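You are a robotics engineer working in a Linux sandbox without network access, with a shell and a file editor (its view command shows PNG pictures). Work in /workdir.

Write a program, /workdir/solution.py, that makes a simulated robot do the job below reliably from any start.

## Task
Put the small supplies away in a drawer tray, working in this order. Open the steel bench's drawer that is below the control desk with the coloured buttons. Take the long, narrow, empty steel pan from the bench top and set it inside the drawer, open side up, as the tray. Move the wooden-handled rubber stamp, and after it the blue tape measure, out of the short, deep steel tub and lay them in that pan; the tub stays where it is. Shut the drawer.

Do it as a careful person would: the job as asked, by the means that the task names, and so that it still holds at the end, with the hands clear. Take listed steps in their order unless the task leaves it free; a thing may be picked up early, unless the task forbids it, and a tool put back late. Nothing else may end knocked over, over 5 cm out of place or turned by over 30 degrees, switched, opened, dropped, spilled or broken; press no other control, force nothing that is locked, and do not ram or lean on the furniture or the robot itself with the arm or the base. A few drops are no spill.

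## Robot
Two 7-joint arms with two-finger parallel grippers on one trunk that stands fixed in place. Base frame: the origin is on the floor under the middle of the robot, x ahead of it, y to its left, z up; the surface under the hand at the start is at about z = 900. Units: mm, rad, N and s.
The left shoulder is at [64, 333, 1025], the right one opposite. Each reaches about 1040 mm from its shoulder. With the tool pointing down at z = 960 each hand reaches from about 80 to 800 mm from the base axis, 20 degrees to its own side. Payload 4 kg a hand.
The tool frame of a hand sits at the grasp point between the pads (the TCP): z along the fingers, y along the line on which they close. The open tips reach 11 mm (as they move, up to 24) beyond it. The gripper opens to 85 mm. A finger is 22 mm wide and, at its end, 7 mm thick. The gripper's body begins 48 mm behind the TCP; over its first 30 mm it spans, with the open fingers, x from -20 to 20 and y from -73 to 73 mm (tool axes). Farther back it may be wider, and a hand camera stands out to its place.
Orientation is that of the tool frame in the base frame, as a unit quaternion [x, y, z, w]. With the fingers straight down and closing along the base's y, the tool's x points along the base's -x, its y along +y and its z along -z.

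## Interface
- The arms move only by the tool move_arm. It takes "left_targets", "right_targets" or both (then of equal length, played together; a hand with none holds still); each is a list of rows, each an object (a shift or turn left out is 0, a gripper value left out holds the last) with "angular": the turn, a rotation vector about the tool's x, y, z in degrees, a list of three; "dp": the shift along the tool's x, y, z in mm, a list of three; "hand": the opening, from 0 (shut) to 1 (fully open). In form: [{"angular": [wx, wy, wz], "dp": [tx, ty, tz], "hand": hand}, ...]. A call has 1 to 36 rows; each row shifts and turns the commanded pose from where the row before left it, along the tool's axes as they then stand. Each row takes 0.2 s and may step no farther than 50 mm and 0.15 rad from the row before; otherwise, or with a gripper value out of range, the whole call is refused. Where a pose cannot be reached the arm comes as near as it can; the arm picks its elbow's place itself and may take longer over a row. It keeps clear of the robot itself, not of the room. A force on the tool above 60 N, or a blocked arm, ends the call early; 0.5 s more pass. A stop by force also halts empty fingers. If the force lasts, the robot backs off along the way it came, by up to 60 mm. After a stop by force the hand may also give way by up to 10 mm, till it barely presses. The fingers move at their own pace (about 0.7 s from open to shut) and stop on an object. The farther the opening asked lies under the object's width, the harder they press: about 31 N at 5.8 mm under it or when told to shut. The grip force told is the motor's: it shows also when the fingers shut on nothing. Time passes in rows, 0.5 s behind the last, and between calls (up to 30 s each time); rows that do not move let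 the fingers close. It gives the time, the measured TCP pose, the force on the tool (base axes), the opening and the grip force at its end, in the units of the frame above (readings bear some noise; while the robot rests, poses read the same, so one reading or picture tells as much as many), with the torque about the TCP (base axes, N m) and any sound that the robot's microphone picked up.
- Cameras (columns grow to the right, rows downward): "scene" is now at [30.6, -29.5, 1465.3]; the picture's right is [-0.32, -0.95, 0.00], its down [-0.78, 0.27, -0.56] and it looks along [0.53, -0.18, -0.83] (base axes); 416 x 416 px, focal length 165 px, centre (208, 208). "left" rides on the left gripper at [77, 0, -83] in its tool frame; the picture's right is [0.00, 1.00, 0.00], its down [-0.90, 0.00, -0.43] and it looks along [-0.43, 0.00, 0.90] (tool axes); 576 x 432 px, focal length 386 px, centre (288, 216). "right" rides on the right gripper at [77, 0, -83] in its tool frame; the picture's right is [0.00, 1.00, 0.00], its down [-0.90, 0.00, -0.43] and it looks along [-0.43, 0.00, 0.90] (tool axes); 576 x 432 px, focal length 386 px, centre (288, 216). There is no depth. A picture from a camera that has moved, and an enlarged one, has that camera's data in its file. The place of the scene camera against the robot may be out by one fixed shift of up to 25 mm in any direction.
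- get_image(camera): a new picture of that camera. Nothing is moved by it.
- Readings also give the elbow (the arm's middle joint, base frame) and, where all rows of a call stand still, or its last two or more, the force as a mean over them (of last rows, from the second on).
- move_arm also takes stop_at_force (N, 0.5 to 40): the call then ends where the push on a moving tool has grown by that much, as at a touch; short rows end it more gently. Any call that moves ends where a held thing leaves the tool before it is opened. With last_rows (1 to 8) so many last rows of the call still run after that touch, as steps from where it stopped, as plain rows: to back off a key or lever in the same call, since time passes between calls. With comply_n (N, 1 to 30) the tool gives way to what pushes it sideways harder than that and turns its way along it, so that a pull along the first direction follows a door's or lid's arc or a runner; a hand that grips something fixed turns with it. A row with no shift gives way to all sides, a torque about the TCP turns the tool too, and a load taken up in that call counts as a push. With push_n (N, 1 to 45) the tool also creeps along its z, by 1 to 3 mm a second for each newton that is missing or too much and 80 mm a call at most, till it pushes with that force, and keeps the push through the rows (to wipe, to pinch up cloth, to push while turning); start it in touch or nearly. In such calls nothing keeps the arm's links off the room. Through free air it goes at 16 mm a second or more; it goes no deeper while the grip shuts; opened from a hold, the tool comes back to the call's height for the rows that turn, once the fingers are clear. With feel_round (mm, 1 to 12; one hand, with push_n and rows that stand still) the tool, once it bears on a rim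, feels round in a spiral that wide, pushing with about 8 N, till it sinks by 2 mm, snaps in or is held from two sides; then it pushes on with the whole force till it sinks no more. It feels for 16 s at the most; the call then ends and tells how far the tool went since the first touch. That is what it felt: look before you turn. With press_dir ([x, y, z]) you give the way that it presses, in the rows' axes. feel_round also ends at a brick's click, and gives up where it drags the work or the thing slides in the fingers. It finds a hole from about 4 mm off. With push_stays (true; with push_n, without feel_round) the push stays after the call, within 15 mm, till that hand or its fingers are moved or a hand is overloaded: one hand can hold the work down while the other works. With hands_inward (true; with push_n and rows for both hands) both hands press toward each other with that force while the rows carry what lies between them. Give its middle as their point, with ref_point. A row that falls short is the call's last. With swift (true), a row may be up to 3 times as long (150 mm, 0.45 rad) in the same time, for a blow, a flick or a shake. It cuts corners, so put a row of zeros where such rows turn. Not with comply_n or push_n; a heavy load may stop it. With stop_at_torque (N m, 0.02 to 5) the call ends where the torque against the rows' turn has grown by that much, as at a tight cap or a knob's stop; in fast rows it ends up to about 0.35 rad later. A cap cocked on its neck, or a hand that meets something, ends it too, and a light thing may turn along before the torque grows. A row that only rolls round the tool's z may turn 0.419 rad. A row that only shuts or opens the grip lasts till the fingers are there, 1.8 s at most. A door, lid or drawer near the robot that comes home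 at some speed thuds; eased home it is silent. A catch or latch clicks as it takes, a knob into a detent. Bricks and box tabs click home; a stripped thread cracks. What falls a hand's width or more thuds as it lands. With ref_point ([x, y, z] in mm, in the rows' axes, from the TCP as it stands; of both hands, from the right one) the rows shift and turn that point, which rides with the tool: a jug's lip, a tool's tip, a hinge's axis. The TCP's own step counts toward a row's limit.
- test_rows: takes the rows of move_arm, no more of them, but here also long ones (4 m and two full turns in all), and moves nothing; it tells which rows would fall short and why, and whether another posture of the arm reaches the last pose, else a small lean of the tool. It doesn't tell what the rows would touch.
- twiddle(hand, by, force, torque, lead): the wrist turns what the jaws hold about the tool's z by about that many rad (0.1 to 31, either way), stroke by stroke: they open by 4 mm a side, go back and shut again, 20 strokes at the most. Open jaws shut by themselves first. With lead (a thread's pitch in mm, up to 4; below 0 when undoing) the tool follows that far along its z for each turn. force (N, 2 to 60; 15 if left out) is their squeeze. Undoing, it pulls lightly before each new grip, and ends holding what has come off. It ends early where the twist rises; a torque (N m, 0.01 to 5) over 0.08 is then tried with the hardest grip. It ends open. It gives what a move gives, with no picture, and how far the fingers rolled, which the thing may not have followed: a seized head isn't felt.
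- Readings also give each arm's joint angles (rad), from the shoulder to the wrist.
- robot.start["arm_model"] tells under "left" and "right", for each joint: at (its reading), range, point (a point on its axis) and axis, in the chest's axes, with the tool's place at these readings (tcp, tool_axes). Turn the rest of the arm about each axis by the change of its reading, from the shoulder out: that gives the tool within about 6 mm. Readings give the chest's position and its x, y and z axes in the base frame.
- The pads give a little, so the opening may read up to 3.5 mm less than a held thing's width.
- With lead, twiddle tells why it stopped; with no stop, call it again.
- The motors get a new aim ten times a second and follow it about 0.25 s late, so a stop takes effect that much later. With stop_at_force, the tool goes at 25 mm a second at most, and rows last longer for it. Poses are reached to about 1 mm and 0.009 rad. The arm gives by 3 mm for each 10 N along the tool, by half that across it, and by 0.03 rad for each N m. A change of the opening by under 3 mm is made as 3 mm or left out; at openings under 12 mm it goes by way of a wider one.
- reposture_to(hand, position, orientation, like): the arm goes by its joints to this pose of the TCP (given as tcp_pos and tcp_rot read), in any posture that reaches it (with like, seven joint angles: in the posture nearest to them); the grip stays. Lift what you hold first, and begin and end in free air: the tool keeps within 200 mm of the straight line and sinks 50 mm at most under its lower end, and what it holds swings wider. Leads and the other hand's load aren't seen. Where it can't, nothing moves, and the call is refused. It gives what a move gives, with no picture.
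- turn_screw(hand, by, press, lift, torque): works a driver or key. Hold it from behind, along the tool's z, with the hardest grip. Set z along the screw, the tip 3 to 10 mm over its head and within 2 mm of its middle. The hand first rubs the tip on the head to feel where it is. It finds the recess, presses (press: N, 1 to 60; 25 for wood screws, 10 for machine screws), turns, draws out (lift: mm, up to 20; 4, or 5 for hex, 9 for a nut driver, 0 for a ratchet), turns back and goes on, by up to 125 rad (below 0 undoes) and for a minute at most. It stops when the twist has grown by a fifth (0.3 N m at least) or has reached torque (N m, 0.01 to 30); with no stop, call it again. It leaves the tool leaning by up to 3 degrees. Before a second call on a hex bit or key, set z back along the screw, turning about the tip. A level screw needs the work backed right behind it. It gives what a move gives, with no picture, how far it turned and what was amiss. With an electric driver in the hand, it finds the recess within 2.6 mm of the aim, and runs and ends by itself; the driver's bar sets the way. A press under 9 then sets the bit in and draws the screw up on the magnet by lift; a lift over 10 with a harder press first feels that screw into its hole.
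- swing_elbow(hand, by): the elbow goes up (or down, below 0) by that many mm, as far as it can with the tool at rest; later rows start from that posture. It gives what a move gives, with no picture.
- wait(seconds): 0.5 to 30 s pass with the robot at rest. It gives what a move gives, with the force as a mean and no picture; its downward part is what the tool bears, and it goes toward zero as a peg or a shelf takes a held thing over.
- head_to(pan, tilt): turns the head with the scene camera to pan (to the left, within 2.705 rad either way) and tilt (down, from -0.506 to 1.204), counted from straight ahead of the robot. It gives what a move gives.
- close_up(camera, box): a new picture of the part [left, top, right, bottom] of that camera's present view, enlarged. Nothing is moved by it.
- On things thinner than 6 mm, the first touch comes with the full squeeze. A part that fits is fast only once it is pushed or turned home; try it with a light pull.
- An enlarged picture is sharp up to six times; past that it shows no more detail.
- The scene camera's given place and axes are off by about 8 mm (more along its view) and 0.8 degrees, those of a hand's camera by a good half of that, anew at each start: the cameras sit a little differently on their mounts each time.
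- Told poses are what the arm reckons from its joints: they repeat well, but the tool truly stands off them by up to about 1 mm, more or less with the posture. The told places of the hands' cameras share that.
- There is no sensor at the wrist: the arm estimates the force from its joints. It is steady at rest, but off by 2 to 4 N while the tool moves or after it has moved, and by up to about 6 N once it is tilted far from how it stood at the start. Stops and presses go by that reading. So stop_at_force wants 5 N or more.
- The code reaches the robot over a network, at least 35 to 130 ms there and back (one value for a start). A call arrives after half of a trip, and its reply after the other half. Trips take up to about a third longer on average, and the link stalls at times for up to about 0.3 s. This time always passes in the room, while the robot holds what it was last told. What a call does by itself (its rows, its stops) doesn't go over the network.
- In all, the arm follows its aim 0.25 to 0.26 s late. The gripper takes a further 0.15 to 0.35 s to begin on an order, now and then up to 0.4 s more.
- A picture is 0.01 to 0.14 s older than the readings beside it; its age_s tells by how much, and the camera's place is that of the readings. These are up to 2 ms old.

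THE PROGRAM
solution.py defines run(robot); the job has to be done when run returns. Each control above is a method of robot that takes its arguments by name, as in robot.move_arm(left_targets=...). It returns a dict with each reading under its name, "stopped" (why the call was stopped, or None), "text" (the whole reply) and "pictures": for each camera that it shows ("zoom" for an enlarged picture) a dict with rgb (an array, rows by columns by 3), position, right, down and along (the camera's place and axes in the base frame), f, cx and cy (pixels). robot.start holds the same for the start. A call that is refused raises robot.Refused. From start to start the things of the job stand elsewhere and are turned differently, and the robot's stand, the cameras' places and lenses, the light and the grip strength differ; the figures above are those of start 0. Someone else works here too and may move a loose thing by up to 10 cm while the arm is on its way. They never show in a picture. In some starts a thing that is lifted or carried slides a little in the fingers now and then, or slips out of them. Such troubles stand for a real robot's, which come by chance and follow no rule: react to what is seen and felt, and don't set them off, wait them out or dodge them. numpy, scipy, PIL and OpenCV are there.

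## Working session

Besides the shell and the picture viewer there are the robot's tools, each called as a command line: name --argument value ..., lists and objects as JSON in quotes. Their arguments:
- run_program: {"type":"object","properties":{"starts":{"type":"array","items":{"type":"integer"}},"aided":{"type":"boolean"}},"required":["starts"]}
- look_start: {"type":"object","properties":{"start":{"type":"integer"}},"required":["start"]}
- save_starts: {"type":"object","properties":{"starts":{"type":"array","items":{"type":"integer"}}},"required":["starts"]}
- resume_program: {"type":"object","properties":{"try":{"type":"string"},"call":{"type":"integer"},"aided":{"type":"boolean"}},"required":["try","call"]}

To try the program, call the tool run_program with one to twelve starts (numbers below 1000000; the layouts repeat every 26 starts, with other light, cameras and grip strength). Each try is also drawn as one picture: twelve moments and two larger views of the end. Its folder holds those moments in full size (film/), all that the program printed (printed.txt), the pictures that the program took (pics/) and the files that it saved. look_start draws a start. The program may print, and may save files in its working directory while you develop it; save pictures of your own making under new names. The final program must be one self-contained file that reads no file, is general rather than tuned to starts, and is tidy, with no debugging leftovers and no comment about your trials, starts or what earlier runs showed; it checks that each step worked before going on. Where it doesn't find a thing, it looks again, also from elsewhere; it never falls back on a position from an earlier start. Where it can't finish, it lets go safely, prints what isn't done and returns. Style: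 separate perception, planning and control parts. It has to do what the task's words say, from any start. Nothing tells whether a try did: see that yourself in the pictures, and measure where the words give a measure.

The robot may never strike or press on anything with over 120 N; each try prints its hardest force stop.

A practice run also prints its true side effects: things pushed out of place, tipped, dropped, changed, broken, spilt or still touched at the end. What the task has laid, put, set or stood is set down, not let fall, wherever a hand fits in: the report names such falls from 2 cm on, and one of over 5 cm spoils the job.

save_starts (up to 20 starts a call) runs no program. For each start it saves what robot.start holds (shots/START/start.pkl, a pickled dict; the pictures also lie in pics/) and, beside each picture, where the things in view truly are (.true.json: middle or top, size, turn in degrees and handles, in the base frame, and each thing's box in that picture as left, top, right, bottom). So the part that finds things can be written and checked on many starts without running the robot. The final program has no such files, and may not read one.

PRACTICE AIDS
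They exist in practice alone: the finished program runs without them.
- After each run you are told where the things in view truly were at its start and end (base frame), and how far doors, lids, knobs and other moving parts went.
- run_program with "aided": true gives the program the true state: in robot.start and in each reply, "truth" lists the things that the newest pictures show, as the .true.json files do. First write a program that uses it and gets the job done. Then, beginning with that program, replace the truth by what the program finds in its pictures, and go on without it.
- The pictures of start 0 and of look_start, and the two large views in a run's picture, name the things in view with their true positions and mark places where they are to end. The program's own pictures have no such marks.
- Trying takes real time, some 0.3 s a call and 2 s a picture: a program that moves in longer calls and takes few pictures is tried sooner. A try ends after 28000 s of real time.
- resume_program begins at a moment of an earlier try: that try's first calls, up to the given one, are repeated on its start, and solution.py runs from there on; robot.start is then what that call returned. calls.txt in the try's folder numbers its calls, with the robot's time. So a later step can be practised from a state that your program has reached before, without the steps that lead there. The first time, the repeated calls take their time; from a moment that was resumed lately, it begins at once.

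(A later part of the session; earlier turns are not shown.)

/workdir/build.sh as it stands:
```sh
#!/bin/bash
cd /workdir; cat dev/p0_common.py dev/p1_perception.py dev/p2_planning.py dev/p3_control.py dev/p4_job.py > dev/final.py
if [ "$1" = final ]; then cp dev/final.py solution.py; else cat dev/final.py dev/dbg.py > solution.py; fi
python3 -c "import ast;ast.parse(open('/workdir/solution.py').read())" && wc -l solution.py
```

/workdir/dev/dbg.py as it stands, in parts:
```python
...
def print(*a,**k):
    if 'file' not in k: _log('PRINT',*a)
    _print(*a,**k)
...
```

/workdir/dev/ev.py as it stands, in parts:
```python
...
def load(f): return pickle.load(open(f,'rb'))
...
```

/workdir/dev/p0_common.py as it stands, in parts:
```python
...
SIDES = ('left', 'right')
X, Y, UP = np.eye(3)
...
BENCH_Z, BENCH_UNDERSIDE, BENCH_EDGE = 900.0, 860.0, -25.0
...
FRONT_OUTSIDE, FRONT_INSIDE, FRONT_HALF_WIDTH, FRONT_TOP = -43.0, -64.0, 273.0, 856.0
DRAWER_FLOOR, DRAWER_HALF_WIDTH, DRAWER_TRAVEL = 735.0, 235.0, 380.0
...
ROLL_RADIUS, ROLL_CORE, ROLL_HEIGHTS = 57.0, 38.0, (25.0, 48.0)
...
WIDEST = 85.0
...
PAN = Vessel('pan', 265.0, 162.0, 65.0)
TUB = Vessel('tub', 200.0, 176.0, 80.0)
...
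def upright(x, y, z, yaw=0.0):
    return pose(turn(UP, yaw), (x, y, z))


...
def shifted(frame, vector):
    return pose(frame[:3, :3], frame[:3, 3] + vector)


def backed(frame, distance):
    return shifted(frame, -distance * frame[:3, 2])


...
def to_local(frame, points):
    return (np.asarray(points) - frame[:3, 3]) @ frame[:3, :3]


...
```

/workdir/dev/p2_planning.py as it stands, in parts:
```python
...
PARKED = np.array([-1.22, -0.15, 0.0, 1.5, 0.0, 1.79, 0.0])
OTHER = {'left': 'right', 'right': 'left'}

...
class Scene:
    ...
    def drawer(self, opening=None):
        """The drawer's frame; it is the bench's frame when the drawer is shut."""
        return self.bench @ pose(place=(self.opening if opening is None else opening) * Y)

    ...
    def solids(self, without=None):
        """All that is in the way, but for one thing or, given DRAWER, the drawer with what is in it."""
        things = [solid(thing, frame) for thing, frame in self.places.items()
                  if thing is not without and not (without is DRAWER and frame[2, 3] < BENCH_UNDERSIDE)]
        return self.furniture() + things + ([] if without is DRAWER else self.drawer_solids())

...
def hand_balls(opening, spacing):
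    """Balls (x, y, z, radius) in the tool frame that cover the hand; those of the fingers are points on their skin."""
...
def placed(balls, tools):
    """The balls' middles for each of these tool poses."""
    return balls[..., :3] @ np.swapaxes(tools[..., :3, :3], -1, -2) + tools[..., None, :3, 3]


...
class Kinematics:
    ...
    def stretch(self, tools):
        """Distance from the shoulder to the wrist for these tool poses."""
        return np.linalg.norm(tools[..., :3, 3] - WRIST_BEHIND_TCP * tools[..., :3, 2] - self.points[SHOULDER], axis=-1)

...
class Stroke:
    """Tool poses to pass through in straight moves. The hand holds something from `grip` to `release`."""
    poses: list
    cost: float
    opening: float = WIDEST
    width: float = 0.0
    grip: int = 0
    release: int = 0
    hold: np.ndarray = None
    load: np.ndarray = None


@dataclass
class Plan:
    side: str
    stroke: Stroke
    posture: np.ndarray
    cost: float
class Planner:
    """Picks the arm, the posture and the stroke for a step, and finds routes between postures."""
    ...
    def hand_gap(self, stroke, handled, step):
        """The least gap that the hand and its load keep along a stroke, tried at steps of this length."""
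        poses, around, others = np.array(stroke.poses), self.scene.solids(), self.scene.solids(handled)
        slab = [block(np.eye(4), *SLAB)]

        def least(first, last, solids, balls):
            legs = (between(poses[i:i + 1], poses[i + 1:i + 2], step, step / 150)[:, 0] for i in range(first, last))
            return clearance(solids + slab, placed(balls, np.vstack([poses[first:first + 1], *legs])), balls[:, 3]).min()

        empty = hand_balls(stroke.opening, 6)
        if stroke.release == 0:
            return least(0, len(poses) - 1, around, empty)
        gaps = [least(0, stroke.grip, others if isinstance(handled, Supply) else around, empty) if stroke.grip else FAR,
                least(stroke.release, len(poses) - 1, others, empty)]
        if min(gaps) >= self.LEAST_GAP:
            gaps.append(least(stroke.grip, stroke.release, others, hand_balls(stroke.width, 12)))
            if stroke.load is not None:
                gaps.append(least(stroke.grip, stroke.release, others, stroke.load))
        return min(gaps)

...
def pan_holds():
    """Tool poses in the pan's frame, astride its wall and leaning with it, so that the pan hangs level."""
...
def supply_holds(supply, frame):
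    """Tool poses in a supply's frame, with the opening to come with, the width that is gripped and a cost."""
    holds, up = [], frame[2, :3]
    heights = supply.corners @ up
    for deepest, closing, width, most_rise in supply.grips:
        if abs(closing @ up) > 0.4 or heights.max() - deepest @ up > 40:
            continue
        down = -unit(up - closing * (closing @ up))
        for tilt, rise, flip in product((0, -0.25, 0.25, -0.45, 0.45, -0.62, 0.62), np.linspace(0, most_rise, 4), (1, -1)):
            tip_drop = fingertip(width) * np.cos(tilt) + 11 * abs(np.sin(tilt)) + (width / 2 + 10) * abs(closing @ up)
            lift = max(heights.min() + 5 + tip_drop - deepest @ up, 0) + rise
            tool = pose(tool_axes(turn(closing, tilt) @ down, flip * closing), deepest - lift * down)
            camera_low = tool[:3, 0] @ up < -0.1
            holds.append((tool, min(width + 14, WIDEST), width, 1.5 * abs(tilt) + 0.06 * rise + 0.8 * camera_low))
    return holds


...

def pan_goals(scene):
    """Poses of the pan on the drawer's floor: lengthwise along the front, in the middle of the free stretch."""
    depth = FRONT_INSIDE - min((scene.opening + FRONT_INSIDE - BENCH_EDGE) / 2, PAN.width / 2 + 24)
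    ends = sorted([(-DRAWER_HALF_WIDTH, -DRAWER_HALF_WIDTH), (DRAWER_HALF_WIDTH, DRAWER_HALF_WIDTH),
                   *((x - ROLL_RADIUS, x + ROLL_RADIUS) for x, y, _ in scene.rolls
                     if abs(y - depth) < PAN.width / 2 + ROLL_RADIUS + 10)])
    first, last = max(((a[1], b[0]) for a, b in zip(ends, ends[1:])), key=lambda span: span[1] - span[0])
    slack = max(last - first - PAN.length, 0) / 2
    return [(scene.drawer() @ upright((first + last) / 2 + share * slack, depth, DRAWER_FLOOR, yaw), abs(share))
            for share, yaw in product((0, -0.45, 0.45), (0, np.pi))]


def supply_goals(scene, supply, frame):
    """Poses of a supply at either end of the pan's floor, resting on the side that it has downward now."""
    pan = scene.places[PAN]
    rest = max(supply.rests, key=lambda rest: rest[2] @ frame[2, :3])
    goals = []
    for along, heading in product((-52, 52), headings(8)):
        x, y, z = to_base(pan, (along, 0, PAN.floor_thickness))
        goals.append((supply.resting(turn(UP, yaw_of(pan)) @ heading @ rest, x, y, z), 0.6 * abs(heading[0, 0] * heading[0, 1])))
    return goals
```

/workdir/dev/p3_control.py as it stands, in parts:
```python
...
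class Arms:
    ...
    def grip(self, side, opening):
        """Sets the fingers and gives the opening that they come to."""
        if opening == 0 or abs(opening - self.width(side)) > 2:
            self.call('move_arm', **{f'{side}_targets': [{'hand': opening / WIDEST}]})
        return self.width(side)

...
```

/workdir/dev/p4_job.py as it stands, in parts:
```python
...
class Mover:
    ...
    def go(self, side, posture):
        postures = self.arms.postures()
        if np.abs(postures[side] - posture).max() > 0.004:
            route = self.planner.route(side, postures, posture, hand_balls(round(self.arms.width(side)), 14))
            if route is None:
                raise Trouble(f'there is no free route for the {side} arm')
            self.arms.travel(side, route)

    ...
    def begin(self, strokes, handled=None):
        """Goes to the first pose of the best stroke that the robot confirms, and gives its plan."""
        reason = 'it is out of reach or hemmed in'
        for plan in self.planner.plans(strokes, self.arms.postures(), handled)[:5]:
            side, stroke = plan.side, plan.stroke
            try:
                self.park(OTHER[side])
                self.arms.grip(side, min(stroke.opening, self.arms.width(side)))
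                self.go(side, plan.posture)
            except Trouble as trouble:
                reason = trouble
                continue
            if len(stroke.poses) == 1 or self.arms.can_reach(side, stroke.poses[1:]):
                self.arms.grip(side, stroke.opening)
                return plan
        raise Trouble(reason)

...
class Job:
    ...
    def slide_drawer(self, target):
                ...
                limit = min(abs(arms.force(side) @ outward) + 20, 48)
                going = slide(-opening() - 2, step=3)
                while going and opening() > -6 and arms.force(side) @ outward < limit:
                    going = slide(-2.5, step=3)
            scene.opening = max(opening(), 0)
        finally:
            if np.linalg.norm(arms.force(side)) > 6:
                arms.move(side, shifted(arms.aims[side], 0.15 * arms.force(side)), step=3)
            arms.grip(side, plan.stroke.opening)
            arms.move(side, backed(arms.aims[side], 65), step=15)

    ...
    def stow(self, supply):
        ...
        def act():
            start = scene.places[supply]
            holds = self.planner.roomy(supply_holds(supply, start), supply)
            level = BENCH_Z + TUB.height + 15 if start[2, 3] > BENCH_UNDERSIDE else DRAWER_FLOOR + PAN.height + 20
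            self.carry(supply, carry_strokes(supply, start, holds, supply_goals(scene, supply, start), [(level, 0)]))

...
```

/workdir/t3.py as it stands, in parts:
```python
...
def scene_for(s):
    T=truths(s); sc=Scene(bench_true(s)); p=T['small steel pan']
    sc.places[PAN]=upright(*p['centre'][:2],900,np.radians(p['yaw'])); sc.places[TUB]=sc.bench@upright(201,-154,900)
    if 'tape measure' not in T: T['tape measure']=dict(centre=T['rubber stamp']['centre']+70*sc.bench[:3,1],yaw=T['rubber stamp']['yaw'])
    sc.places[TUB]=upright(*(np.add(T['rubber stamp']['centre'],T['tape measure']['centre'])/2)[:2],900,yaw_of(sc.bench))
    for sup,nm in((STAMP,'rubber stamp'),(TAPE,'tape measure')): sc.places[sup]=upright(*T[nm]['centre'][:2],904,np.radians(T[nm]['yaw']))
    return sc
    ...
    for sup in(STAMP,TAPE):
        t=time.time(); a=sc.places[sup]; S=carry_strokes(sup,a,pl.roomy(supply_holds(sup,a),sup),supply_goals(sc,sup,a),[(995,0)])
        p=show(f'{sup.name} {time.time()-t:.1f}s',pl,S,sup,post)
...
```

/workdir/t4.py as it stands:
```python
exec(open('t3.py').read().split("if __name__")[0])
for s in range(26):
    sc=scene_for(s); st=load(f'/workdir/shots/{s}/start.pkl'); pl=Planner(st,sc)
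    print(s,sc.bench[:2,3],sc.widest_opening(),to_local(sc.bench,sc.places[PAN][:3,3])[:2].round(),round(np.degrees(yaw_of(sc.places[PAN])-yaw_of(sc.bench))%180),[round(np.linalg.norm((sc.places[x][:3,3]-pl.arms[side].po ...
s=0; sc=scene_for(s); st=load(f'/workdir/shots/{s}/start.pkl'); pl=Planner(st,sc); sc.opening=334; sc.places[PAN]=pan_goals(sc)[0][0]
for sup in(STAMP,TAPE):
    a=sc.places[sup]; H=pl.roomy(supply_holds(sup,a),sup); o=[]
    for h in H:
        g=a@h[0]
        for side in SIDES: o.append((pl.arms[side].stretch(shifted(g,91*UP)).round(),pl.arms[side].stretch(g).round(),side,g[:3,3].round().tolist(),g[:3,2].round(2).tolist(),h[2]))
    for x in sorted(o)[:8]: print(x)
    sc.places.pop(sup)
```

```bash
cd /workdir && python3 - <<'E'
def sub(f,a,b):
    s=open(f).read(); assert s.count(a)>=1,(f,a); open(f,'w').write(s.replace(a,b))
f='dev/p2_planning.py'
sub(f,"""        for tilt, rise, flip in product((0, -0.25, 0.25, -0.45, 0.45, -0.62, 0.62), np.linspace(0, most_rise, 4), (1, -1)):
""","""        for tilt, rise, flip in product(TILTS, np.linspace(0, most_rise, 4), (1, -1)):
""")
sub(f,"""            holds.append((tool, min(width + 14, WIDEST), width, 1.5 * abs(tilt) + 0.06 * rise + 0.8 * camera_low))
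""","""            cost = 1.5 * abs(tilt) + 0.06 * rise + 0.8 * camera_low
            holds += [(tool, min(width + play, WIDEST), width, cost + 0.08 * (16 - play)) for play in (16, 8)]
""")
sub(f,"OTHER = {","TILTS = (0.0, -0.25, 0.25, -0.45, 0.45, -0.6, 0.6, -0.75, 0.75)\nOTHER = {")
sub('dev/p4_job.py',"BENCH_Z + TUB.height + 15 if","BENCH_Z + TUB.height + 10 if")
sub('t3.py',"[(995,0)]","[(990,0)]")
E
./build.sh; python3 t4.py | tail -16; python3 t3.py 0 13 20
```

```text
1711 solution.py
(np.float64(707.0), np.float64(679.0), 'right', [873.0, -138.0, 968.0], [0.66, -0.18, -0.73], 31.0)
(np.float64(708.0), np.float64(680.0), 'right', [873.0, -138.0, 971.0], [0.66, -0.18, -0.73], 31.0)
(np.float64(708.0), np.float64(680.0), 'right', [873.0, -138.0, 971.0], [0.66, -0.18, -0.73], 31.0)
(np.float64(709.0), np.float64(680.0), 'right', [873.0, -138.0, 974.0], [0.66, -0.18, -0.73], 31.0)
(np.float64(709.0), np.float64(680.0), 'right', [873.0, -138.0, 974.0], [0.66, -0.18, -0.73], 31.0)
(np.float64(710.0), np.float64(681.0), 'right', [873.0, -138.0, 977.0], [0.66, -0.18, -0.73], 31.0)
(np.float64(710.0), np.float64(681.0), 'right', [873.0, -138.0, 977.0], [0.66, -0.18, -0.73], 31.0)
(np.float64(745.0), np.float64(714.0), 'right', [873.0, -138.0, 968.0], [0.55, -0.15, -0.83], 31.0)
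(np.float64(715.0), np.float64(682.0), 'right', [824.0, -88.0, 976.0], [0.4, 0.4, -0.83], 32.5)
(np.float64(715.0), np.float64(682.0), 'right', [824.0, -88.0, 976.0], [0.4, 0.4, -0.83], 32.5)
(np.float64(755.0), np.float64(721.0), 'right', [824.0, -88.0, 976.0], [0.31, 0.31, -0.9], 32.5)
(np.float64(755.0), np.float64(721.0), 'right', [824.0, -88.0, 976.0], [0.31, 0.31, -0.9], 32.5)
(np.float64(794.0), np.float64(766.0), 'left', [824.0, -88.0, 942.0], [0.31, -0.31, -0.9], 68.0)
(np.float64(794.0), np.float64(766.0), 'left', [824.0, -88.0, 942.0], [0.31, -0.31, -0.9], 68.0)
(np.float64(794.0), np.float64(766.0), 'left', [824.0, -88.0, 942.0], [0.31, -0.31, -0.9], 68.0)
(np.float64(794.0), np.float64(766.0), 'left', [824.0, -88.0, 942.0], [0.31, -0.31, -0.9], 68.0)
0 widest 334.0
   open 360 14 right cost 1.2 (0.2) z 793 tilt 41 w 12.0 gap 11.2 0.5s route 3 0.5
   pan 334 450 19 right cost 2.6 (0.6) z 937 tilt 23 w 13.0 gap 5.9 1.3s route 2 0.1
   stamp 1.0s 7308 42 right cost 5.1 (1.9) z 971 tilt 43 w 31.0 gap 1.9 2.4s route 3 0.2
   tape measure 0.3s 1674 6 right cost 6.6 (3.2) z 976 tilt 34 w 32.5 gap 1.7 0.4s route 3 0.1
   shut 360 13 right cost 1.4 (0.2) z 793 tilt 41 w 12.0 gap 11.2 0.3s route 3 0.3
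13 widest 334.0
   open 360 14 right cost 1.2 (0.2) z 793 tilt 41 w 12.0 gap 11.2 0.5s route 3 0.5
   pan 334 450 40 right cost 2.7 (1.5) z 937 tilt 18 w 13.0 gap 7.9 2.6s route 2 0.1
   stamp 1.0s 7308 42 right cost 5.2 (1.9) z 971 tilt 43 w 31.0 gap 1.9 2.5s route 3 0.2
   tape measure 0.3s 1674 6 right cost 6.7 (3.2) z 976 tilt 34 w 32.5 gap 1.7 0.4s route 3 0.1
   shut 360 14 right cost 1.4 (0.2) z 793 tilt 41 w 12.0 gap 11.2 0.3s route 3 0.2
20 widest 334.0
   open 360 16 right cost 1.5 (0.7) z 793 tilt 45 w 12.0 gap 9.6 0.6s route 2 0.1
   pan 334 432 NONE 0.0
   stamp 0.9s 7290 20 left cost 0.9 (0.4) z 968 tilt 14 w 31.0 gap 17.2 1.1s route 2 0.1
   tape measure 0.3s 1674 20 left cost 2.5 (1.5) z 948 tilt 14 w 68.0 gap 7.5 2.7s route 2 0.1
   shut 360 16 right cost 1.5 (0.7) z 793 tilt 45 w 12.0 gap 9.6 0.4s route 2 0.1
```

```bash
cd /workdir && cat > t4.py <<'E'
exec(open('t3.py').read().split("if __name__")[0])
s=20; sc=scene_for(s); st=load(f'/workdir/shots/{s}/start.pkl'); pl=Planner(st,sc); sc.opening=334
a=sc.places[PAN]
for h in pan_holds():
    g=a@h[0]; b=hand_balls(50,6); P=placed(b,g); c=[(d(P)-b[:,3]) for d in sc.solids()]; i=np.argmin([x.min() for x in c])
    print(to_local(sc.bench,g[:3,3]).round(),g[:3,2].round(2),round(g[2,0],2),[pl.arms[side].stretch(x).round() for side in SIDES for x in(g,shifted(backed(g,55),40*UP))],round(c[i].min(),1),i,b[c[i].argmin()].round())
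E
python3 t4.py | sed 's/np.float64//g'
```

```text
[-175. -193.  937.] [-0.28  0.15 -0.95] 0.0 [(1054.0), (1092.0), (1026.0), (1060.0)] 7.9 0 [-11.  32.  20.   0.]
[-175. -193.  937.] [-0.28  0.15 -0.95] 0.0 [(1054.0), (1092.0), (1026.0), (1060.0)] 7.9 0 [-11. -32.  20.   0.]
[-175. -193.  937.] [-0.39 -0.08 -0.92] -0.23 [(1061.0), (1100.0), (1077.0), (1117.0)] 3.2 3 [  62.    0. -142.   27.]
[-175. -193.  937.] [-0.39 -0.08 -0.92] 0.23 [(1061.0), (1100.0), (1077.0), (1117.0)] 5.9 0 [-11. -32.  20.   0.]
[-175. -193.  937.] [-0.15  0.36 -0.92] 0.23 [(1043.0), (1079.0), (970.0), (995.0)] 5.9 0 [-11.  32.  20.   0.]
[-175. -193.  937.] [-0.15  0.36 -0.92] -0.23 [(1043.0), (1079.0), (970.0), (995.0)] 5.9 0 [ 11. -32.  20.   0.]
[-175. -193.  937.] [-0.47 -0.29 -0.83] -0.46 [(1064.0), (1102.0), (1121.0), (1166.0)] -1.3 3 [   0.    0. -160.   42.]
[-175. -193.  937.] [-0.47 -0.29 -0.83] 0.46 [(1064.0), (1102.0), (1121.0), (1166.0)] -1.3 3 [   0.    0. -160.   42.]
[-175. -193.  937.] [-0.02  0.55 -0.83] 0.46 [(1028.0), (1062.0), (912.0), (928.0)] 5.2 0 [-11.  32.  20.   0.]
[-175. -193.  937.] [-0.02  0.55 -0.83] -0.46 [(1028.0), (1062.0), (912.0), (928.0)] 5.2 0 [ 11. -32.  20.   0.]
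[ -45. -221.  937.] [-0.15 -0.28 -0.95] 0.0 [(886.0), (917.0), (1026.0), (1063.0)] 7.9 0 [-11.  32.  20.   0.]
[ -45. -221.  937.] [-0.15 -0.28 -0.95] 0.0 [(886.0), (917.0), (1026.0), (1063.0)] 7.9 0 [-11. -32.  20.   0.]
[ -45. -221.  937.] [ 0.08 -0.39 -0.92] -0.23 [(813.0), (833.0), (987.0), (1018.0)] 5.9 0 [11. 32. 20.  0.]
[ -45. -221.  937.] [ 0.08 -0.39 -0.92] 0.23 [(813.0), (833.0), (987.0), (1018.0)] 5.9 0 [-11. -32.  20.   0.]
[ -45. -221.  937.] [-0.36 -0.15 -0.92] 0.23 [(954.0), (994.0), (1061.0), (1102.0)] 5.9 0 [-11.  32.  20.   0.]
[ -45. -221.  937.] [-0.36 -0.15 -0.92] -0.23 [(954.0), (994.0), (1061.0), (1102.0)] 5.9 0 [ 11. -32.  20.   0.]
[ -45. -221.  937.] [ 0.29 -0.47 -0.83] -0.46 [(739.0), (746.0), (946.0), (969.0)] 0.0 5 [ 83.  11. -99.  21.]
[ -45. -221.  937.] [ 0.29 -0.47 -0.83] 0.46 [(739.0), (746.0), (946.0), (969.0)] 5.2 0 [-11. -32.  20.   0.]
[ -45. -221.  937.] [-0.55 -0.02 -0.83] 0.46 [(1014.0), (1060.0), (1090.0), (1134.0)] 5.2 0 [-11.  32.  20.   0.]
[ -45. -221.  937.] [-0.55 -0.02 -0.83] -0.46 [(1014.0), (1060.0), (1090.0), (1134.0)] 0.0 5 [ 83. -11. -99.  21.]
[  47. -125.  937.] [ 0.28 -0.15 -0.95] 0.0 [(646.0), (665.0), (794.0), (817.0)] -12.2 6 [  0.  44. -72.  24.]
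[  47. -125.  937.] [ 0.28 -0.15 -0.95] 0.0 [(646.0), (665.0), (794.0), (817.0)] -12.2 6 [  0. -44. -72.  24.]
[  47. -125.  937.] [ 0.39  0.08 -0.92] -0.23 [(635.0), (653.0), (725.0), (737.0)] -13.1 6 [  0.  44. -72.  24.]
[  47. -125.  937.] [ 0.39  0.08 -0.92] 0.23 [(635.0), (653.0), (725.0), (737.0)] -13.1 6 [  0. -44. -72.  24.]
[  47. -125.  937.] [ 0.15 -0.36 -0.92] 0.23 [(665.0), (687.0), (862.0), (894.0)] -15.0 6 [  0.  44. -72.  24.]
[  47. -125.  937.] [ 0.15 -0.36 -0.92] -0.23 [(665.0), (687.0), (862.0), (894.0)] -15.0 6 [  0. -44. -72.  24.]
[  47. -125.  937.] [ 0.47  0.29 -0.83] -0.46 [(634.0), (650.0), (659.0), (658.0)] -9.5 6 [  0.  44. -72.  24.]
[  47. -125.  937.] [ 0.47  0.29 -0.83] 0.46 [(634.0), (650.0), (659.0), (658.0)] -9.5 6 [  0. -44. -72.  24.]
[  47. -125.  937.] [ 0.02 -0.55 -0.83] 0.46 [(691.0), (714.0), (926.0), (965.0)] -21.0 6 [  0.  44. -72.  24.]
[  47. -125.  937.] [ 0.02 -0.55 -0.83] -0.46 [(691.0), (714.0), (926.0), (965.0)] -21.0 6 [  0. -44. -72.  24.]
[-83. -97. 937.] [ 0.15  0.28 -0.95] 0.0 [(839.0), (867.0), (769.0), (786.0)] 7.9 0 [-11.  32.  20.   0.]
[-83. -97. 937.] [ 0.15  0.28 -0.95] 0.0 [(839.0), (867.0), (769.0), (786.0)] 7.9 0 [-11. -32.  20.   0.]
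[-83. -97. 937.] [-0.08  0.39 -0.92] -0.23 [(911.0), (949.0), (820.0), (844.0)] 5.9 0 [11. 32. 20.  0.]
[-83. -97. 937.] [-0.08  0.39 -0.92] 0.23 [(911.0), (949.0), (820.0), (844.0)] 5.9 0 [-11. -32.  20.   0.]
[-83. -97. 937.] [ 0.36  0.15 -0.92] 0.23 [(762.0), (779.0), (722.0), (731.0)] 5.9 0 [-11.  32.  20.   0.]
[-83. -97. 937.] [ 0.36  0.15 -0.92] -0.23 [(762.0), (779.0), (722.0), (731.0)] 5.9 0 [ 11. -32.  20.   0.]
[-83. -97. 937.] [-0.29  0.47 -0.83] -0.46 [(976.0), (1021.0), (871.0), (902.0)] 0.0 5 [ 83.  11. -99.  21.]
[-83. -97. 937.] [-0.29  0.47 -0.83] 0.46 [(976.0), (1021.0), (871.0), (902.0)] 5.2 0 [-11. -32.  20.   0.]
[-83. -97. 937.] [ 0.55  0.02 -0.83] 0.46 [(686.0), (688.0), (683.0), (684.0)] 5.2 0 [-11.  32.  20.   0.]
[-83. -97. 937.] [ 0.55  0.02 -0.83] -0.46 [(686.0), (688.0), (683.0), (684.0)] 0.0 5 [ 83. -11. -99.  21.]
```

```bash
cd /workdir && python3 - <<'E'
def sub(f,a,b):
    s=open(f).read(); assert s.count(a)>=1,(f,a); open(f,'w').write(s.replace(a,b))
f='dev/p2_planning.py'
s=open(f).read()
a=s.index("def pan_goals"); b=s.index("def supply_goals")
s=s[:a]+'''def pan_goals(scene):
    """Poses of the pan on the drawer's floor, lengthwise along the front and in the longest free stretch."""
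    spare, goals = scene.opening + FRONT_INSIDE - BENCH_EDGE - PAN.width, []
    for behind_front, depth_cost in {min(spare / 2, 30): 0, max(spare - 18, spare / 2): 0.6}.items():
        y = FRONT_INSIDE - behind_front - PAN.width / 2
        taken = sorted([(-DRAWER_HALF_WIDTH,) * 2, (DRAWER_HALF_WIDTH,) * 2,
                        *((a - ROLL_RADIUS, a + ROLL_RADIUS) for a, b, _ in scene.rolls
                          if abs(b - y) < PAN.width / 2 + ROLL_RADIUS + 10)])
        first, last = max(((a[1], b[0]) for a, b in zip(taken, taken[1:])), key=lambda span: span[1] - span[0])
        slack = max(last - first - PAN.length, 0) / 2
        goals += [(scene.drawer() @ upright((first + last) / 2 + share * slack, y, DRAWER_FLOOR, yaw), depth_cost + abs(share))
                  for share, yaw in product((0, -0.45, 0.45), (0, np.pi))]
    return goals


'''+s[b:]
s=s.replace("least(stroke.release, len(poses) - 1, others, empty)]","least(stroke.release, len(poses) - 1, others, hand_balls(stroke.parting, 6))]")
s=s.replace("""    load: np.ndarray = None

""","""    load: np.ndarray = None

    @property
    def parting(self):
        \"\"\"The opening with which the hand lets go.\"\"\"
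        return min(self.width + 20, self.opening)

""")
open(f,'w').write(s)
sub('dev/p4_job.py',"self.arms.grip(side, stroke.opening)\n            self.withdraw","self.arms.grip(side, stroke.parting)\n            self.withdraw")
sub('dev/p4_job.py',"arms.grip(side, plan.stroke.opening)","arms.grip(side, plan.stroke.parting)")
E
./build.sh; python3 t3.py 20 5 1 2 | grep -v -e open -e shut
```

```text
1719 solution.py
20 widest 334.0
   pan 334 864 12 left cost 4.9 (2.2) z 937 tilt 34 w 13.0 gap 2.3 0.5s route 2 0.1
   stamp 0.9s 7290 20 left cost 0.9 (0.4) z 968 tilt 14 w 31.0 gap 17.2 1.0s route 2 0.1
   tape measure 0.3s 1674 20 left cost 2.5 (1.5) z 948 tilt 14 w 68.0 gap 7.5 2.6s route 2 0.1
5 widest 229.0
   pan 229 240 3 right cost 7.9 (3.4) z 937 tilt 23 w 13.0 gap 5.9 0.7s route 3 0.2
   stamp 1.0s 7560 38 left cost 2.2 (1.7) z 968 tilt 43 w 31.0 gap 12.2 2.2s route 2 0.1
   tape measure 0.3s 1638 18 left cost 4.1 (1.8) z 948 tilt 26 w 68.0 gap 3.3 1.7s route 2 0.1
1 widest 280.0
   pan 280 1296 18 right cost 1.6 (0.5) z 937 tilt 18 w 13.0 gap 7.9 1.3s route 2 0.1
   stamp 1.0s 7236 54 right cost 3.7 (0.9) z 968 tilt 34 w 31.0 gap 1.7 3.4s route 3 0.2
   tape measure 0.3s 1638 12 right cost 5.5 (2.9) z 976 tilt 26 w 32.5 gap 2.3 0.8s route 3 0.1
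2 widest 280.0
   pan 280 972 35 right cost 2.3 (1.3) z 937 tilt 18 w 13.0 gap 7.9 2.6s route 3 0.1
   stamp 0.9s 7236 20 left cost 2.3 (1.7) z 968 tilt 43 w 31.0 gap 11.5 1.2s route 2 0.1
   tape measure 0.3s 1638 18 left cost 4.6 (1.8) z 948 tilt 26 w 68.0 gap 3.4 1.9s route 2 0.1
```

run_program --starts '[1]' --aided true

```text
start 1: the program ran to its end; ended at 286 s after 144 calls; force stops 0; side effects: none; picture: runs/011_start1/film.png
truly, at the start (base frame, mm): stationery drawer middle [662.0, -280.0, 771.0], slid to 0.0 (shut 0.0, open 380.0); small steel pan middle [500.0, -340.0, 932.0], turned -122.0 degrees; rubber stamp middle [803.0, -138.0, 943.0], turned -135.0 degrees; small pan top [500.0, -340.0, 904.0], turned -122.0 degrees; tape measure middle [753.0, -88.0, 937.0], turned -135.0 degrees; front flap of the packing case middle [504.0, -652.0, 1141.0], turned to 100.0 degrees (shut 0.0, open 125.0); left flap of the packing case middle [741.0, -652.0, 1137.0], turned to 100.0 degrees (shut 0.0, open 125.0); packing case middle [622.0, -771.0, 980.0], turned -135.0 degrees; scrap tub middle [778.0, -113.0, 940.0], turned -135.0 degrees; emergency stop middle [831.0, -585.0, 991.0], slid to 0.0 (shut 0.0, open 9.0)
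truly, at the end (base frame, mm): stationery drawer middle [662.0, -280.0, 771.0], slid to -0.0 (shut 0.0, open 380.0); small steel pan middle [713.0, -209.0, 767.0], turned -136.0 degrees; rubber stamp middle [675.0, -246.0, 778.0], turned -135.0 degrees; tape measure middle [750.0, -170.0, 772.0], turned -135.0 degrees; front flap of the packing case middle [504.0, -652.0, 1141.0], turned to 100.0 degrees (shut 0.0, open 125.0)
truly, parts that move: stationery drawer slides from 0 (shut) to 380 (open) mm: 0 at the start, 0 to 282.5 on the way, -0 at the end; front flap of the packing case turns from 0 (shut) to 125 (open) degrees: 100 at the start, 100 to 100 on the way, 100 at the end; left flap of the packing case turns from 0 (shut) to 125 (open) degrees: 100 at the start, 100 to 100 on the way, 100 at the end; emergency stop slides from 0 (shut) to 9 (open) mm: 0 at the start, 0 to 0 on the way, 0 at the end; right flap of the packing case turns from 0 (shut) to 125 (open) degrees: 100 at the start, 100 to 100 on the way, 100 at the end; count zero button slides from 0 (shut) to 5 (open) mm: -0 at the start, -0 to -0 on the way, -0 at the end; mode switch turns from 0 (shut) to 100 (open) degrees: -0 at the start, -0 to -0 on the way, -0 at the end; jog button slides from 0 (shut) to 5 (open) mm: -0 at the start, -0 to -0 on the way, -0 at the end
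wall 497s cpu 36s pics 30
```

```bash
cd /workdir; cut -c1-230 runs/011_start1/log.txt
```

```text
[   0.0 #2] desk 1 ([539.0, -132.9], np.float64(42.2))
[   0.0 #2] plans None 272 20 right cost 1.04 (0.00) [1.13, 0.57, 0.79, 1.29, 0.02, 1.6, -1.97] grip [452.0, -137.0, 1052.0] tilt 25 w 0.0 end [452.0, -137.0, 1052.0] gap 60.0 0.1s
[   9.0 #5]   reposture left [-0.77, 0.03, -0.05, 1.27, 0.03, 1.84, 0.61] [-0.66, 0.024, 0.068, 1.272, 0.024, 1.847, 0.616] None
[  11.6 #6]   reposture left [-1.22, -0.15, 0.0, 1.5, 0.0, 1.79, 0.0] [-1.162, -0.154, 0.045, 1.504, 0.007, 1.789, -0.014] None
[  15.1 #9] outline bench [2] score 0.79 [529.8, -145.5, 0.0] err [1.6, -0.9] yaw -0.23 now 0.0 0.7s
[  15.1 #9] plans None 272 20 right cost 0.19 (0.00) [1.05, 0.64, 0.56, 1.1, 0.12, 1.39, -1.4] grip [549.0, -37.0, 1052.0] tilt 25 w 0.0 end [549.0, -37.0, 1052.0] gap 60.0 0.1s
[  18.4 #11] outline bench [2, 3] score 0.81 [528.0, -145.5, 0.0] err [0.4, 0.4] yaw 0.32 now 0.0 0.7s
[  18.4 #11] plans drawer 360 15 right cost 1.01 (0.18) [0.89, 0.74, 0.0, 1.8, -2.2, -0.94, -0.81] grip [526.0, -144.0, 793.0] tilt 41 w 12.0 end [327.0, 53.0, 793.0] gap 11.2 0.3s
[  21.1 #12]   move right 1 0.4 {} tcp [548.7, -36.9, 1052.2] F [0.8, -0.3, 0.8] w 34.4  
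[  23.5 #13]   reposture right [1.01, 0.67, 0.42, 1.27, -0.47, 0.81, -1.25] [0.993, 0.663, 0.391, 1.272, -0.442, 0.805, -1.264] None
[  34.1 #18]   move right 3  {'stop_at_force': 12} tcp [525.9, -143.9, 792.9] F [0.4, 1.4, 1.2] w 34.4  
[  35.4 #19]   move right 1 0.0 {} tcp [526.4, -144.4, 793.1] F [1.8, 0.0, 3.4] w 11.5  
[  39.6 #20]   move right 18  {'comply_n': 8} tcp [350.4, 31.3, 793.4] F [17.1, -8.3, 3.7] w 11.5  
[  41.7 #21]   move right 8  {} tcp [326.1, 55.5, 793.5] F [17.4, -11.4, 4.3] w 11.5  
[  42.7 #22]   move right 2  {} tcp [326.1, 55.5, 793.5] F [14.4, -8.4, 2.1] w 11.5  
[  44.5 #23]   move right 1 0.3764705882352941 {} tcp [326.1, 55.4, 793.5] F [2.9, -0.8, 0.9] w 31.9  
[  46.0 #24]   move right 5  {} tcp [287.7, 93.0, 843.0] F [1.3, -0.8, -0.8] w 31.9  
[  46.0 #24] plans None 272 18 right cost 0.45 (0.00) [0.75, 0.5, -0.57, 1.36, -2.49, -1.6, 1.0] grip [375.0, 7.0, 1052.0] tilt 25 w 0.0 end [375.0, 7.0, 1052.0] gap 60.0 0.1s
[  48.8 #25]   reposture right [1.14, 0.78, -0.31, 1.36, -2.47, -1.48, -0.32] [1.117, 0.789, -0.344, 1.361, -2.452, -1.494, -0.339] None
[  51.4 #26]   reposture right [0.94, 0.64, -0.44, 1.36, -2.48, -1.54, 0.34] [0.922, 0.648, -0.475, 1.36, -2.468, -1.55, 0.326] None
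[  55.6 #28]   move right 1 1.0 {} tcp [374.4, 6.8, 1051.9] F [1.3, 0.6, -1.3] w 85.2  
[  55.6 #29] outline handle [4] score 0.69 [326.7, 54.8, 0.0] err [-0.4, 1.5] yaw 0.38 now 282.5 0.1s
[  55.6 #29] outline roll [4] score 0.94 [330.2, -173.0, 735.0]  0.1s
[  55.6 #29] outline roll [4] score 0.84 [449.8, -278.1, 735.0]  0.1s
[  55.6 #29] route right 3 0.1s
[  61.5 #31]   reposture right [-0.03, 0.18, -0.47, 1.44, -1.67, -0.21, 0.6] [-0.005, 0.175, -0.436, 1.445, -1.67, -0.202, 0.592] None
[  64.2 #32]   reposture right [-0.41, 0.01, -0.4, 1.48, -1.26, 0.48, 0.4] [-0.255, 0.009, -0.25, 1.489, -1.265, 0.478, 0.398] None
[  66.8 #33]   reposture right [-0.81, -0.07, -0.2, 1.49, -0.63, 1.13, 0.2] [-0.747, -0.066, -0.143, 1.489, -0.623, 1.136, 0.194] None
[  69.6 #34]   reposture right [-1.22, -0.15, 0.0, 1.5, 0.0, 1.79, 0.0] [-1.164, -0.152, 0.044, 1.501, 0.007, 1.791, -0.012] None
[  70.8 #37] outline tub [6] score 0.57 [812.3, -116.9, 900.0] err [34.3, -3.9, 0.0] yaw -0.7 tilt 0/0 2.1s
[  70.8 #37] plans None 272 20 right cost 1.41 (0.88) [0.45, 0.54, 0.08, 0.95, 0.23, 1.05, -0.45] grip [735.0, -117.0, 1170.0] tilt 38 w 0.0 end [735.0, -117.0, 1170.0] gap 60.0 0.1s
[  70.8 #37] route right 3 0.1s
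[  81.2 #42] outline tub [7] score 0.96 [777.3, -112.8, 900.0] err [-0.7, 0.2, 0.0] yaw 0.0 tilt 0/0 0.9s
[  81.2 #42] route right 3 0.1s
[  87.3 #44]   reposture right [-0.65, 0.02, -0.03, 1.31, -0.01, 1.43, -0.1] [-0.517, 0.012, 0.108, 1.318, -0.023, 1.433, -0.094] None
[  89.7 #45]   reposture right [-1.22, -0.15, 0.0, 1.5, 0.0, 1.79, 0.0] [-1.159, -0.152, 0.052, 1.503, 0.002, 1.789, -0.009] None
[  90.8 #48] outline pan [9] score 0.52 [524.5, -342.6, 900.0] err [24.5, -2.6, 0.5] yaw -0.8 tilt 0/0 2.4s
[  90.8 #48] outline pan [9] score 0.34 [503.0, 0.5, 735.0] err [3.0, 340.5, -164.5] yaw -14.4 tilt 0/0 2.5s
[  90.8 #48] plans None 272 20 right cost 0.27 (0.00) [-0.25, -0.03, -0.19, 1.6, -0.03, 1.13, 0.06] grip [491.0, -343.0, 1167.0] tilt 25 w 0.0 end [491.0, -343.0, 1167.0] gap 60.0 0.1s
[ 100.6 #50]   reposture right [-0.25, -0.03, -0.19, 1.6, -0.03, 1.13, 0.06] [-0.428, -0.03, -0.365, 1.595, -0.038, 1.134, 0.07] None
[ 100.6 #51] outline pan [10] score 0.93 [498.8, -340.2, 900.0] err [-1.2, -0.2, 0.5] yaw 0.2 tilt 0/0 1.1s
[ 100.6 #51] plans pan 1296 18 right cost 1.40 (0.53) [-0.67, 0.21, -0.11, 1.74, -0.32, 1.22, 0.12] grip [438.0, -439.0, 937.0] tilt 18 w 13.0 end [429.0, -91.0, 772.0] gap 7.9 1.1s
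[ 104.3 #52]   move right 1 0.5882352941176471 {} tcp [490.2, -342.4, 1167.0] F [0.9, -1.4, -0.5] w 50.5  
[ 106.7 #55] outline pan [11] score 0.92 [498.4, -338.4, 900.0] err [-1.6, 1.6, 0.5] yaw 0.3 tilt 0/0 0.2s
[ 109.2 #56]   move right 2  {'stop_at_force': 9} tcp [428.5, -452.7, 988.7] F [0.9, -0.2, 0.8] w 50.5  
[ 109.2 #57] outline pan [12] score 0.86 [498.3, -338.1, 900.0] err [-1.7, 1.9, 0.5] yaw 0.0 tilt 0/0 0.3s
[ 112.4 #58]   move right 2  {'stop_at_force': 9} tcp [437.9, -437.8, 936.8] F [0.0, -0.3, -0.2] w 50.5  
[ 114.0 #59]   move right 1 0.0 {} tcp [437.5, -438.6, 937.1] F [-1.1, -1.1, -0.5] w 13.3  
[ 115.4 #60]   move right 3  {} tcp [437.5, -439.5, 961.2] F [-0.2, 0.0, -4.8] w 13.3  
[ 119.6 #61]   move right 18  {} tcp [429.1, -90.2, 961.6] F [0.6, 0.1, -4.2] w 14.3  
[ 119.6 #62] outline pan [13] score 0.17 [521.8, -11.5, 925.1] err [8.8, 0.5, 31.6] yaw -4.5 tilt 0/8 0.3s
[ 127.7 #63]   move right 7  {'stop_at_force': 7} tcp [429.1, -90.1, 789.5] F [1.2, 0.5, -2.6] w 17.1 stopped in row 7 (right hand): the force on the tool changed by as much as was asked; the commanded pose now lies on the row's l
[ 128.9 #64]   move right 1 0.38823529411764707 {} tcp [428.7, -90.4, 790.0] F [-0.1, -0.6, -0.6] w 32.9  
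[ 130.8 #65]   move right 7  {} tcp [418.9, -100.3, 883.1] F [0.8, 0.3, -0.6] w 32.9  
[ 130.8 #65] plans None 272 20 right cost 0.28 (0.00) [0.57, 0.39, -0.39, 1.66, 0.63, 0.93, -1.24] grip [477.0, -8.0, 1002.0] tilt 25 w 0.0 end [477.0, -8.0, 1002.0] gap 60.0 0.1s
[ 133.4 #66]   reposture right [0.57, 0.39, -0.39, 1.66, 0.63, 0.93, -1.24] [0.607, 0.38, -0.335, 1.66, 0.604, 0.92, -1.23] None
[ 134.9 #67]   move right 1 1.0 {} tcp [476.7, -7.7, 1002.6] F [1.0, -0.5, -1.0] w 85.2  
[ 134.9 #68] outline pan [14] score 0.94 [511.6, -8.1, 735.0] err [-1.4, 0.9, -0.5] yaw 0.5 tilt 0/0 1.2s
[ 134.9 #68] plans None 272 20 right cost 1.12 (0.88) [0.28, 0.48, -0.31, 1.07, 0.52, 1.06, -0.64] grip [700.0, -113.0, 1170.0] tilt 38 w 0.0 end [700.0, -113.0, 1170.0] gap 60.0 0.1s
[ 138.8 #70] outline tub [15] score 0.95 [776.7, -112.3, 900.0] err [-1.3, 0.7, 0.0] yaw -0.0 tilt 0/0 1.0s
[ 138.8 #70] find stamp [15] score 0.67 [801.7, -137.3, 942.5] err [-1.3, 0.7, -0.5] yaw -0.6 tilt 0/0 0.7s
[ 138.8 #70] plans None 272 20 right cost 0.60 (0.53) [0.21, 0.63, -0.31, 1.0, 0.47, 1.03, -0.55] grip [747.0, -137.0, 1099.0] tilt 33 w 0.0 end [747.0, -137.0, 1099.0] gap 60.0 0.1s
[ 141.8 #72] find stamp [15, 16] score 0.69 [801.2, -137.8, 942.5] err [-1.8, 0.2, -0.5] yaw -0.6 tilt 0/0 1.1s
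[ 141.8 #72] plans stamp 7182 57 right cost 3.18 (0.90) [0.36, 0.75, -0.15, 0.91, 0.56, 1.07, -0.89] grip [801.0, -138.0, 968.0] tilt 34 w 31.0 end [475.0, -45.0, 803.0] gap 1.9 3.1s
[ 148.4 #73]   move right 1 0.5529411764705883 {} tcp [747.1, -137.1, 1098.5] F [0.3, 0.1, 0.0] w 47.1  
[ 150.2 #76] follow stamp [17] score 0.72 [0.5, 0.5, 0.0] err [-1.3, 0.7, -0.5] yaw -0.6 tilt 0/0
[ 152.5 #77]   move right 2  {'stop_at_force': 9} tcp [771.4, -128.3, 1013.7] F [1.5, 0.2, 1.8] w 47.1  
[ 152.5 #78] follow stamp [18] score 0.72 [1.0, 0.5, 0.0] err [-0.8, 0.7, -0.5] yaw -2.0 tilt 0/0
[ 155.4 #79]   move right 2  {'stop_at_force': 9} tcp [801.6, -137.6, 968.2] F [0.2, 1.6, 1.5] w 47.1  
[ 157.2 #80]   move right 1 0.0 {} tcp [801.4, -137.3, 968.2] F [0.1, 1.6, 1.8] w 30.7  
[ 159.6 #81]   move right 8  {} tcp [801.9, -137.5, 1054.1] F [1.3, 0.2, -0.6] w 30.7  
[ 163.7 #82]   move right 18  {} tcp [473.4, -44.7, 1055.3] F [2.6, -1.3, -1.2] w 30.7  
[ 163.7 #83] follow stamp [19] score 0.77 [0.5, -1.0, 0.0] err [-1.1, 0.2, -0.2] yaw 2.3 tilt 0/0
[ 174.9 #84]   move right 9  {'stop_at_force': 7} tcp [474.5, -44.4, 802.6] F [-0.4, 0.5, 0.9] w 30.7 stopped in row 9 (right hand): the force on the tool changed by as much as was asked; the commanded pose now lies on the row's l
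[ 176.0 #85]   move right 1 0.5529411764705883 {} tcp [474.1, -45.5, 802.5] F [0.2, 1.4, 0.7] w 47.1  
[ 178.2 #86]   move right 8  {} tcp [450.2, -38.4, 890.3] F [1.0, -0.6, -0.8] w 47.1  
[ 178.2 #86] plans None 272 20 right cost 0.30 (0.00) [0.9, 0.63, -0.03, 1.2, 0.47, 1.39, -1.82] grip [488.0, 16.0, 1002.0] tilt 25 w 0.0 end [488.0, 16.0, 1002.0] gap 60.0 0.1s
[ 183.2 #89]   move right 1 1.0 {} tcp [487.6, 15.8, 1001.7] F [1.9, -1.1, -0.3] w 85.2  
[ 183.2 #90] outline pan [20] score 0.90 [512.1, -7.1, 735.0] err [-0.9, 1.9, -0.5] yaw 0.6 tilt 0/0 1.1s
[ 183.2 #90] find stamp [20] score 0.78 [475.1, -44.6, 777.5] err [0.1, 2.4, -0.5] yaw 0.8 tilt 0/0 0.5s
[ 183.2 #90] plans None 240 20 right cost 0.11 (0.00) [0.92, 0.58, -0.03, 1.52, 0.5, 1.17, -1.95] grip [451.0, -21.0, 939.0] tilt 25 w 0.0 end [451.0, -21.0, 939.0] gap 60.0 0.1s
[ 186.5 #92] find stamp [20, 21] score 0.78 [475.1, -44.6, 777.5] err [0.1, 2.4, -0.5] yaw -0.8 tilt 0/0 0.9s
[ 186.5 #92] plans None 272 20 right cost 1.23 (0.88) [0.44, 0.45, -0.01, 1.08, 0.33, 1.01, -0.54] grip [700.0, -112.0, 1170.0] tilt 38 w 0.0 end [700.0, -112.0, 1170.0] gap 60.0 0.1s
[ 194.7 #96] outline tub [22] score 0.95 [776.8, -112.4, 900.0] err [-1.2, 0.6, 0.0] yaw -0.1 tilt 0/0 0.8s
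[ 194.7 #96] find tape measure [22] score 0.70 [752.3, -86.4, 937.0] err [-0.7, 1.6, 0.0] yaw 0.4 tilt 0/1 0.5s
[ 194.7 #96] plans None 272 20 right cost 0.13 (0.00) [0.41, 0.69, -0.06, 0.8, 0.23, 1.26, -0.47] grip [718.0, -86.0, 1099.0] tilt 25 w 0.0 end [718.0, -86.0, 1099.0] gap 60.0 0.1s
[ 197.9 #98] find tape measure [22, 23] score 0.67 [752.3, -87.4, 937.0] err [-0.7, 0.6, 0.0] yaw 0.0 tilt 0/1 1.0s
[ 197.9 #98] plans tape measure 1674 13 right cost 5.08 (2.94) [0.21, 0.73, -0.03, 0.83, -0.23, 1.21, 0.6] grip [752.0, -88.0, 976.0] tilt 26 w 32.5 end [549.0, 29.0, 811.0] gap 2.7 0.9s
[ 201.5 #99]   move right 1 0.4764705882352941 {} tcp [718.3, -86.4, 1098.5] F [1.2, -1.0, -1.4] w 40.9  
[ 206.1 #103] follow tape measure [24] score 0.63 [1.0, -2.0, 0.0] err [0.3, -1.4, 0.0] yaw 0.0 tilt 0/1
[ 208.4 #104]   move right 2  {'stop_at_force': 9} tcp [734.6, -104.6, 1025.1] F [1.1, -0.8, 0.4] w 40.3  
[ 208.4 #105] follow tape measure [25] score 0.62 [0.0, -2.0, 0.0] err [-0.7, -1.4, 0.0] yaw 0.0 tilt 0/1
[ 211.3 #106]   move right 2  {'stop_at_force': 9} tcp [752.1, -88.0, 975.9] F [1.2, -0.9, 0.8] w 40.3  
[ 212.4 #107]   move right 1 0.0 {} tcp [751.9, -87.8, 976.1] F [-0.3, -0.3, -0.1] w 31.9  
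[ 214.6 #108]   move right 8  {} tcp [751.4, -87.1, 1061.6] F [1.3, 0.1, -3.7] w 31.9  
[ 217.6 #109]   move right 12  {} tcp [548.7, 28.3, 1061.9] F [1.6, -0.4, -3.5] w 31.9  
[ 217.6 #110] follow tape measure [26] score 0.49 [0.0, -0.5, 0.0] err [0.1, -0.7, -0.1] yaw -0.2 tilt 0/0
[ 228.6 #111]   move right 9  {'stop_at_force': 7} tcp [549.1, 28.3, 810.8] F [1.6, 0.2, -1.3] w 31.9 stopped in row 9 (right hand): the force on the tool changed by as much as was asked; the commanded pose now lies on the row's l
[ 230.1 #112]   move right 1 0.4764705882352941 {} tcp [549.5, 28.8, 810.8] F [0.4, 0.7, -0.5] w 40.3  
[ 232.1 #113]   move right 7  {} tcp [535.5, 15.4, 901.5] F [0.6, 0.6, -0.2] w 40.3  
[ 232.1 #113] plans None 272 19 right cost 0.09 (0.00) [0.48, 0.28, -0.08, 1.78, -0.12, 0.65, 0.31] grip [488.0, -31.0, 1002.0] tilt 25 w 0.0 end [488.0, -31.0, 1002.0] gap 60.0 0.1s
[ 235.0 #115]   move right 1 1.0 {} tcp [487.6, -30.9, 1001.7] F [1.1, -0.3, -1.5] w 85.2  
[ 235.0 #116] outline pan [27] score 0.88 [511.7, -10.0, 735.0] err [-1.3, -1.0, 0.5] yaw 0.6 tilt 0/0 1.1s
[ 235.0 #116] find tape measure [27] score 0.67 [550.7, 30.0, 772.0] err [0.7, 1.0, 0.0] yaw -0.8 tilt 0/1 0.5s
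[ 235.0 #116] plans None 256 20 right cost 0.07 (0.00) [0.51, 0.48, -0.08, 1.73, -0.1, 0.5, 0.28] grip [527.0, 6.0, 934.0] tilt 25 w 0.0 end [527.0, 6.0, 934.0] gap 60.0 0.1s
[ 238.9 #118] find tape measure [27, 28] score 0.68 [550.2, 29.5, 772.0] err [0.2, 0.5, 0.0] yaw 0.6 tilt 0/1 1.0s
[ 238.9 #118] plans drawer 360 16 right cost 0.95 (0.18) [1.19, 0.96, -0.43, 1.38, 0.85, 1.52, 2.05] grip [324.0, 56.0, 793.0] tilt 41 w 12.0 end [526.0, -144.0, 793.0] gap 11.2 0.3s
[ 241.8 #119]   move right 1 0.4 {} tcp [526.8, 6.1, 934.1] F [1.0, 0.1, 0.9] w 34.4  
[ 241.8 #119] route right 3 0.1s
[ 244.2 #120]   reposture right [0.72, 0.5, -0.23, 1.56, 0.15, 0.77, 0.84] [0.696, 0.504, -0.267, 1.567, 0.182, 0.773, 0.817] None
[ 252.4 #124]   move right 3  {'stop_at_force': 12} tcp [324.2, 55.6, 793.2] F [0.9, 1.4, 1.9] w 34.4  
[ 253.8 #125]   move right 1 0.0 {} tcp [324.8, 54.9, 793.8] F [2.2, -1.0, 2.9] w 11.5  
[ 258.1 #126]   move right 18  {'comply_n': 8} tcp [501.6, -121.8, 793.6] F [-14.9, 9.7, 3.6] w 11.5  
[ 261.1 #127]   move right 12  {} tcp [525.3, -145.5, 793.7] F [-16.3, 10.3, 2.3] w 11.5  ['heard: thud']
[ 261.8 #128]   move right 1  {} tcp [525.3, -145.5, 793.7] F [-18.7, 12.5, 2.7] w 11.5  
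[ 262.6 #129]   move right 1  {} tcp [525.3, -145.5, 793.7] F [-21.5, 14.5, 3.2] w 11.5  
[ 263.3 #130]   move right 1  {} tcp [525.3, -145.5, 793.7] F [-24.0, 16.5, 4.0] w 11.5  
[ 264.1 #131]   move right 1  {} tcp [525.3, -145.5, 793.7] F [-29.4, 17.5, 4.9] w 11.5  
[ 264.8 #132]   move right 1  {} tcp [525.4, -145.6, 793.7] F [-31.8, 19.3, 5.3] w 11.5  
[ 265.6 #133]   move right 1  {} tcp [525.9, -145.7, 793.1] F [-33.4, 20.7, 4.5] w 11.5  
[ 266.5 #134]   move right 2  {} tcp [525.9, -145.7, 793.0] F [-22.9, 19.3, -0.1] w 11.5  
[ 268.1 #135]   move right 1 0.3764705882352941 {} tcp [526.7, -145.7, 793.0] F [0.4, 0.6, 0.9] w 31.9  
[ 269.8 #136]   move right 5  {} tcp [510.0, -132.3, 844.1] F [0.9, 0.1, 0.8] w 31.9  
[ 269.8 #136] plans None 272 20 right cost 0.47 (0.00) [-0.11, 0.37, -0.28, 1.49, -0.36, 1.24, 1.53] grip [507.0, -158.0, 1052.0] tilt 25 w 0.0 end [507.0, -158.0, 1052.0] gap 60.0 0.1s
[ 269.8 #136] route right 3 0.1s
[ 278.2 #140]   move right 1 1.0 {} tcp [506.8, -159.0, 1052.4] F [-0.5, 0.1, -1.8] w 85.2  
[ 278.2 #141] outline handle [29] score 0.83 [529.5, -149.6, 0.0] err [-1.5, -3.6] yaw -0.24 now -0.0 0.1s
[ 281.4 #142]   reposture right [-0.49, 0.2, -0.2, 1.49, -0.23, 1.43, 1.01] [-0.463, 0.201, -0.171, 1.492, -0.236, 1.426, 1.016] None
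[ 283.7 #143]   reposture right [-0.86, 0.03, -0.1, 1.5, -0.12, 1.61, 0.51] [-0.757, 0.023, 0.002, 1.499, -0.12, 1.609, 0.515] None
[ 285.9 #144]   reposture right [-1.22, -0.15, 0.0, 1.5, 0.0, 1.79, 0.0] [-1.178, -0.155, 0.031, 1.506, 0.005, 1.784, -0.01] None
```

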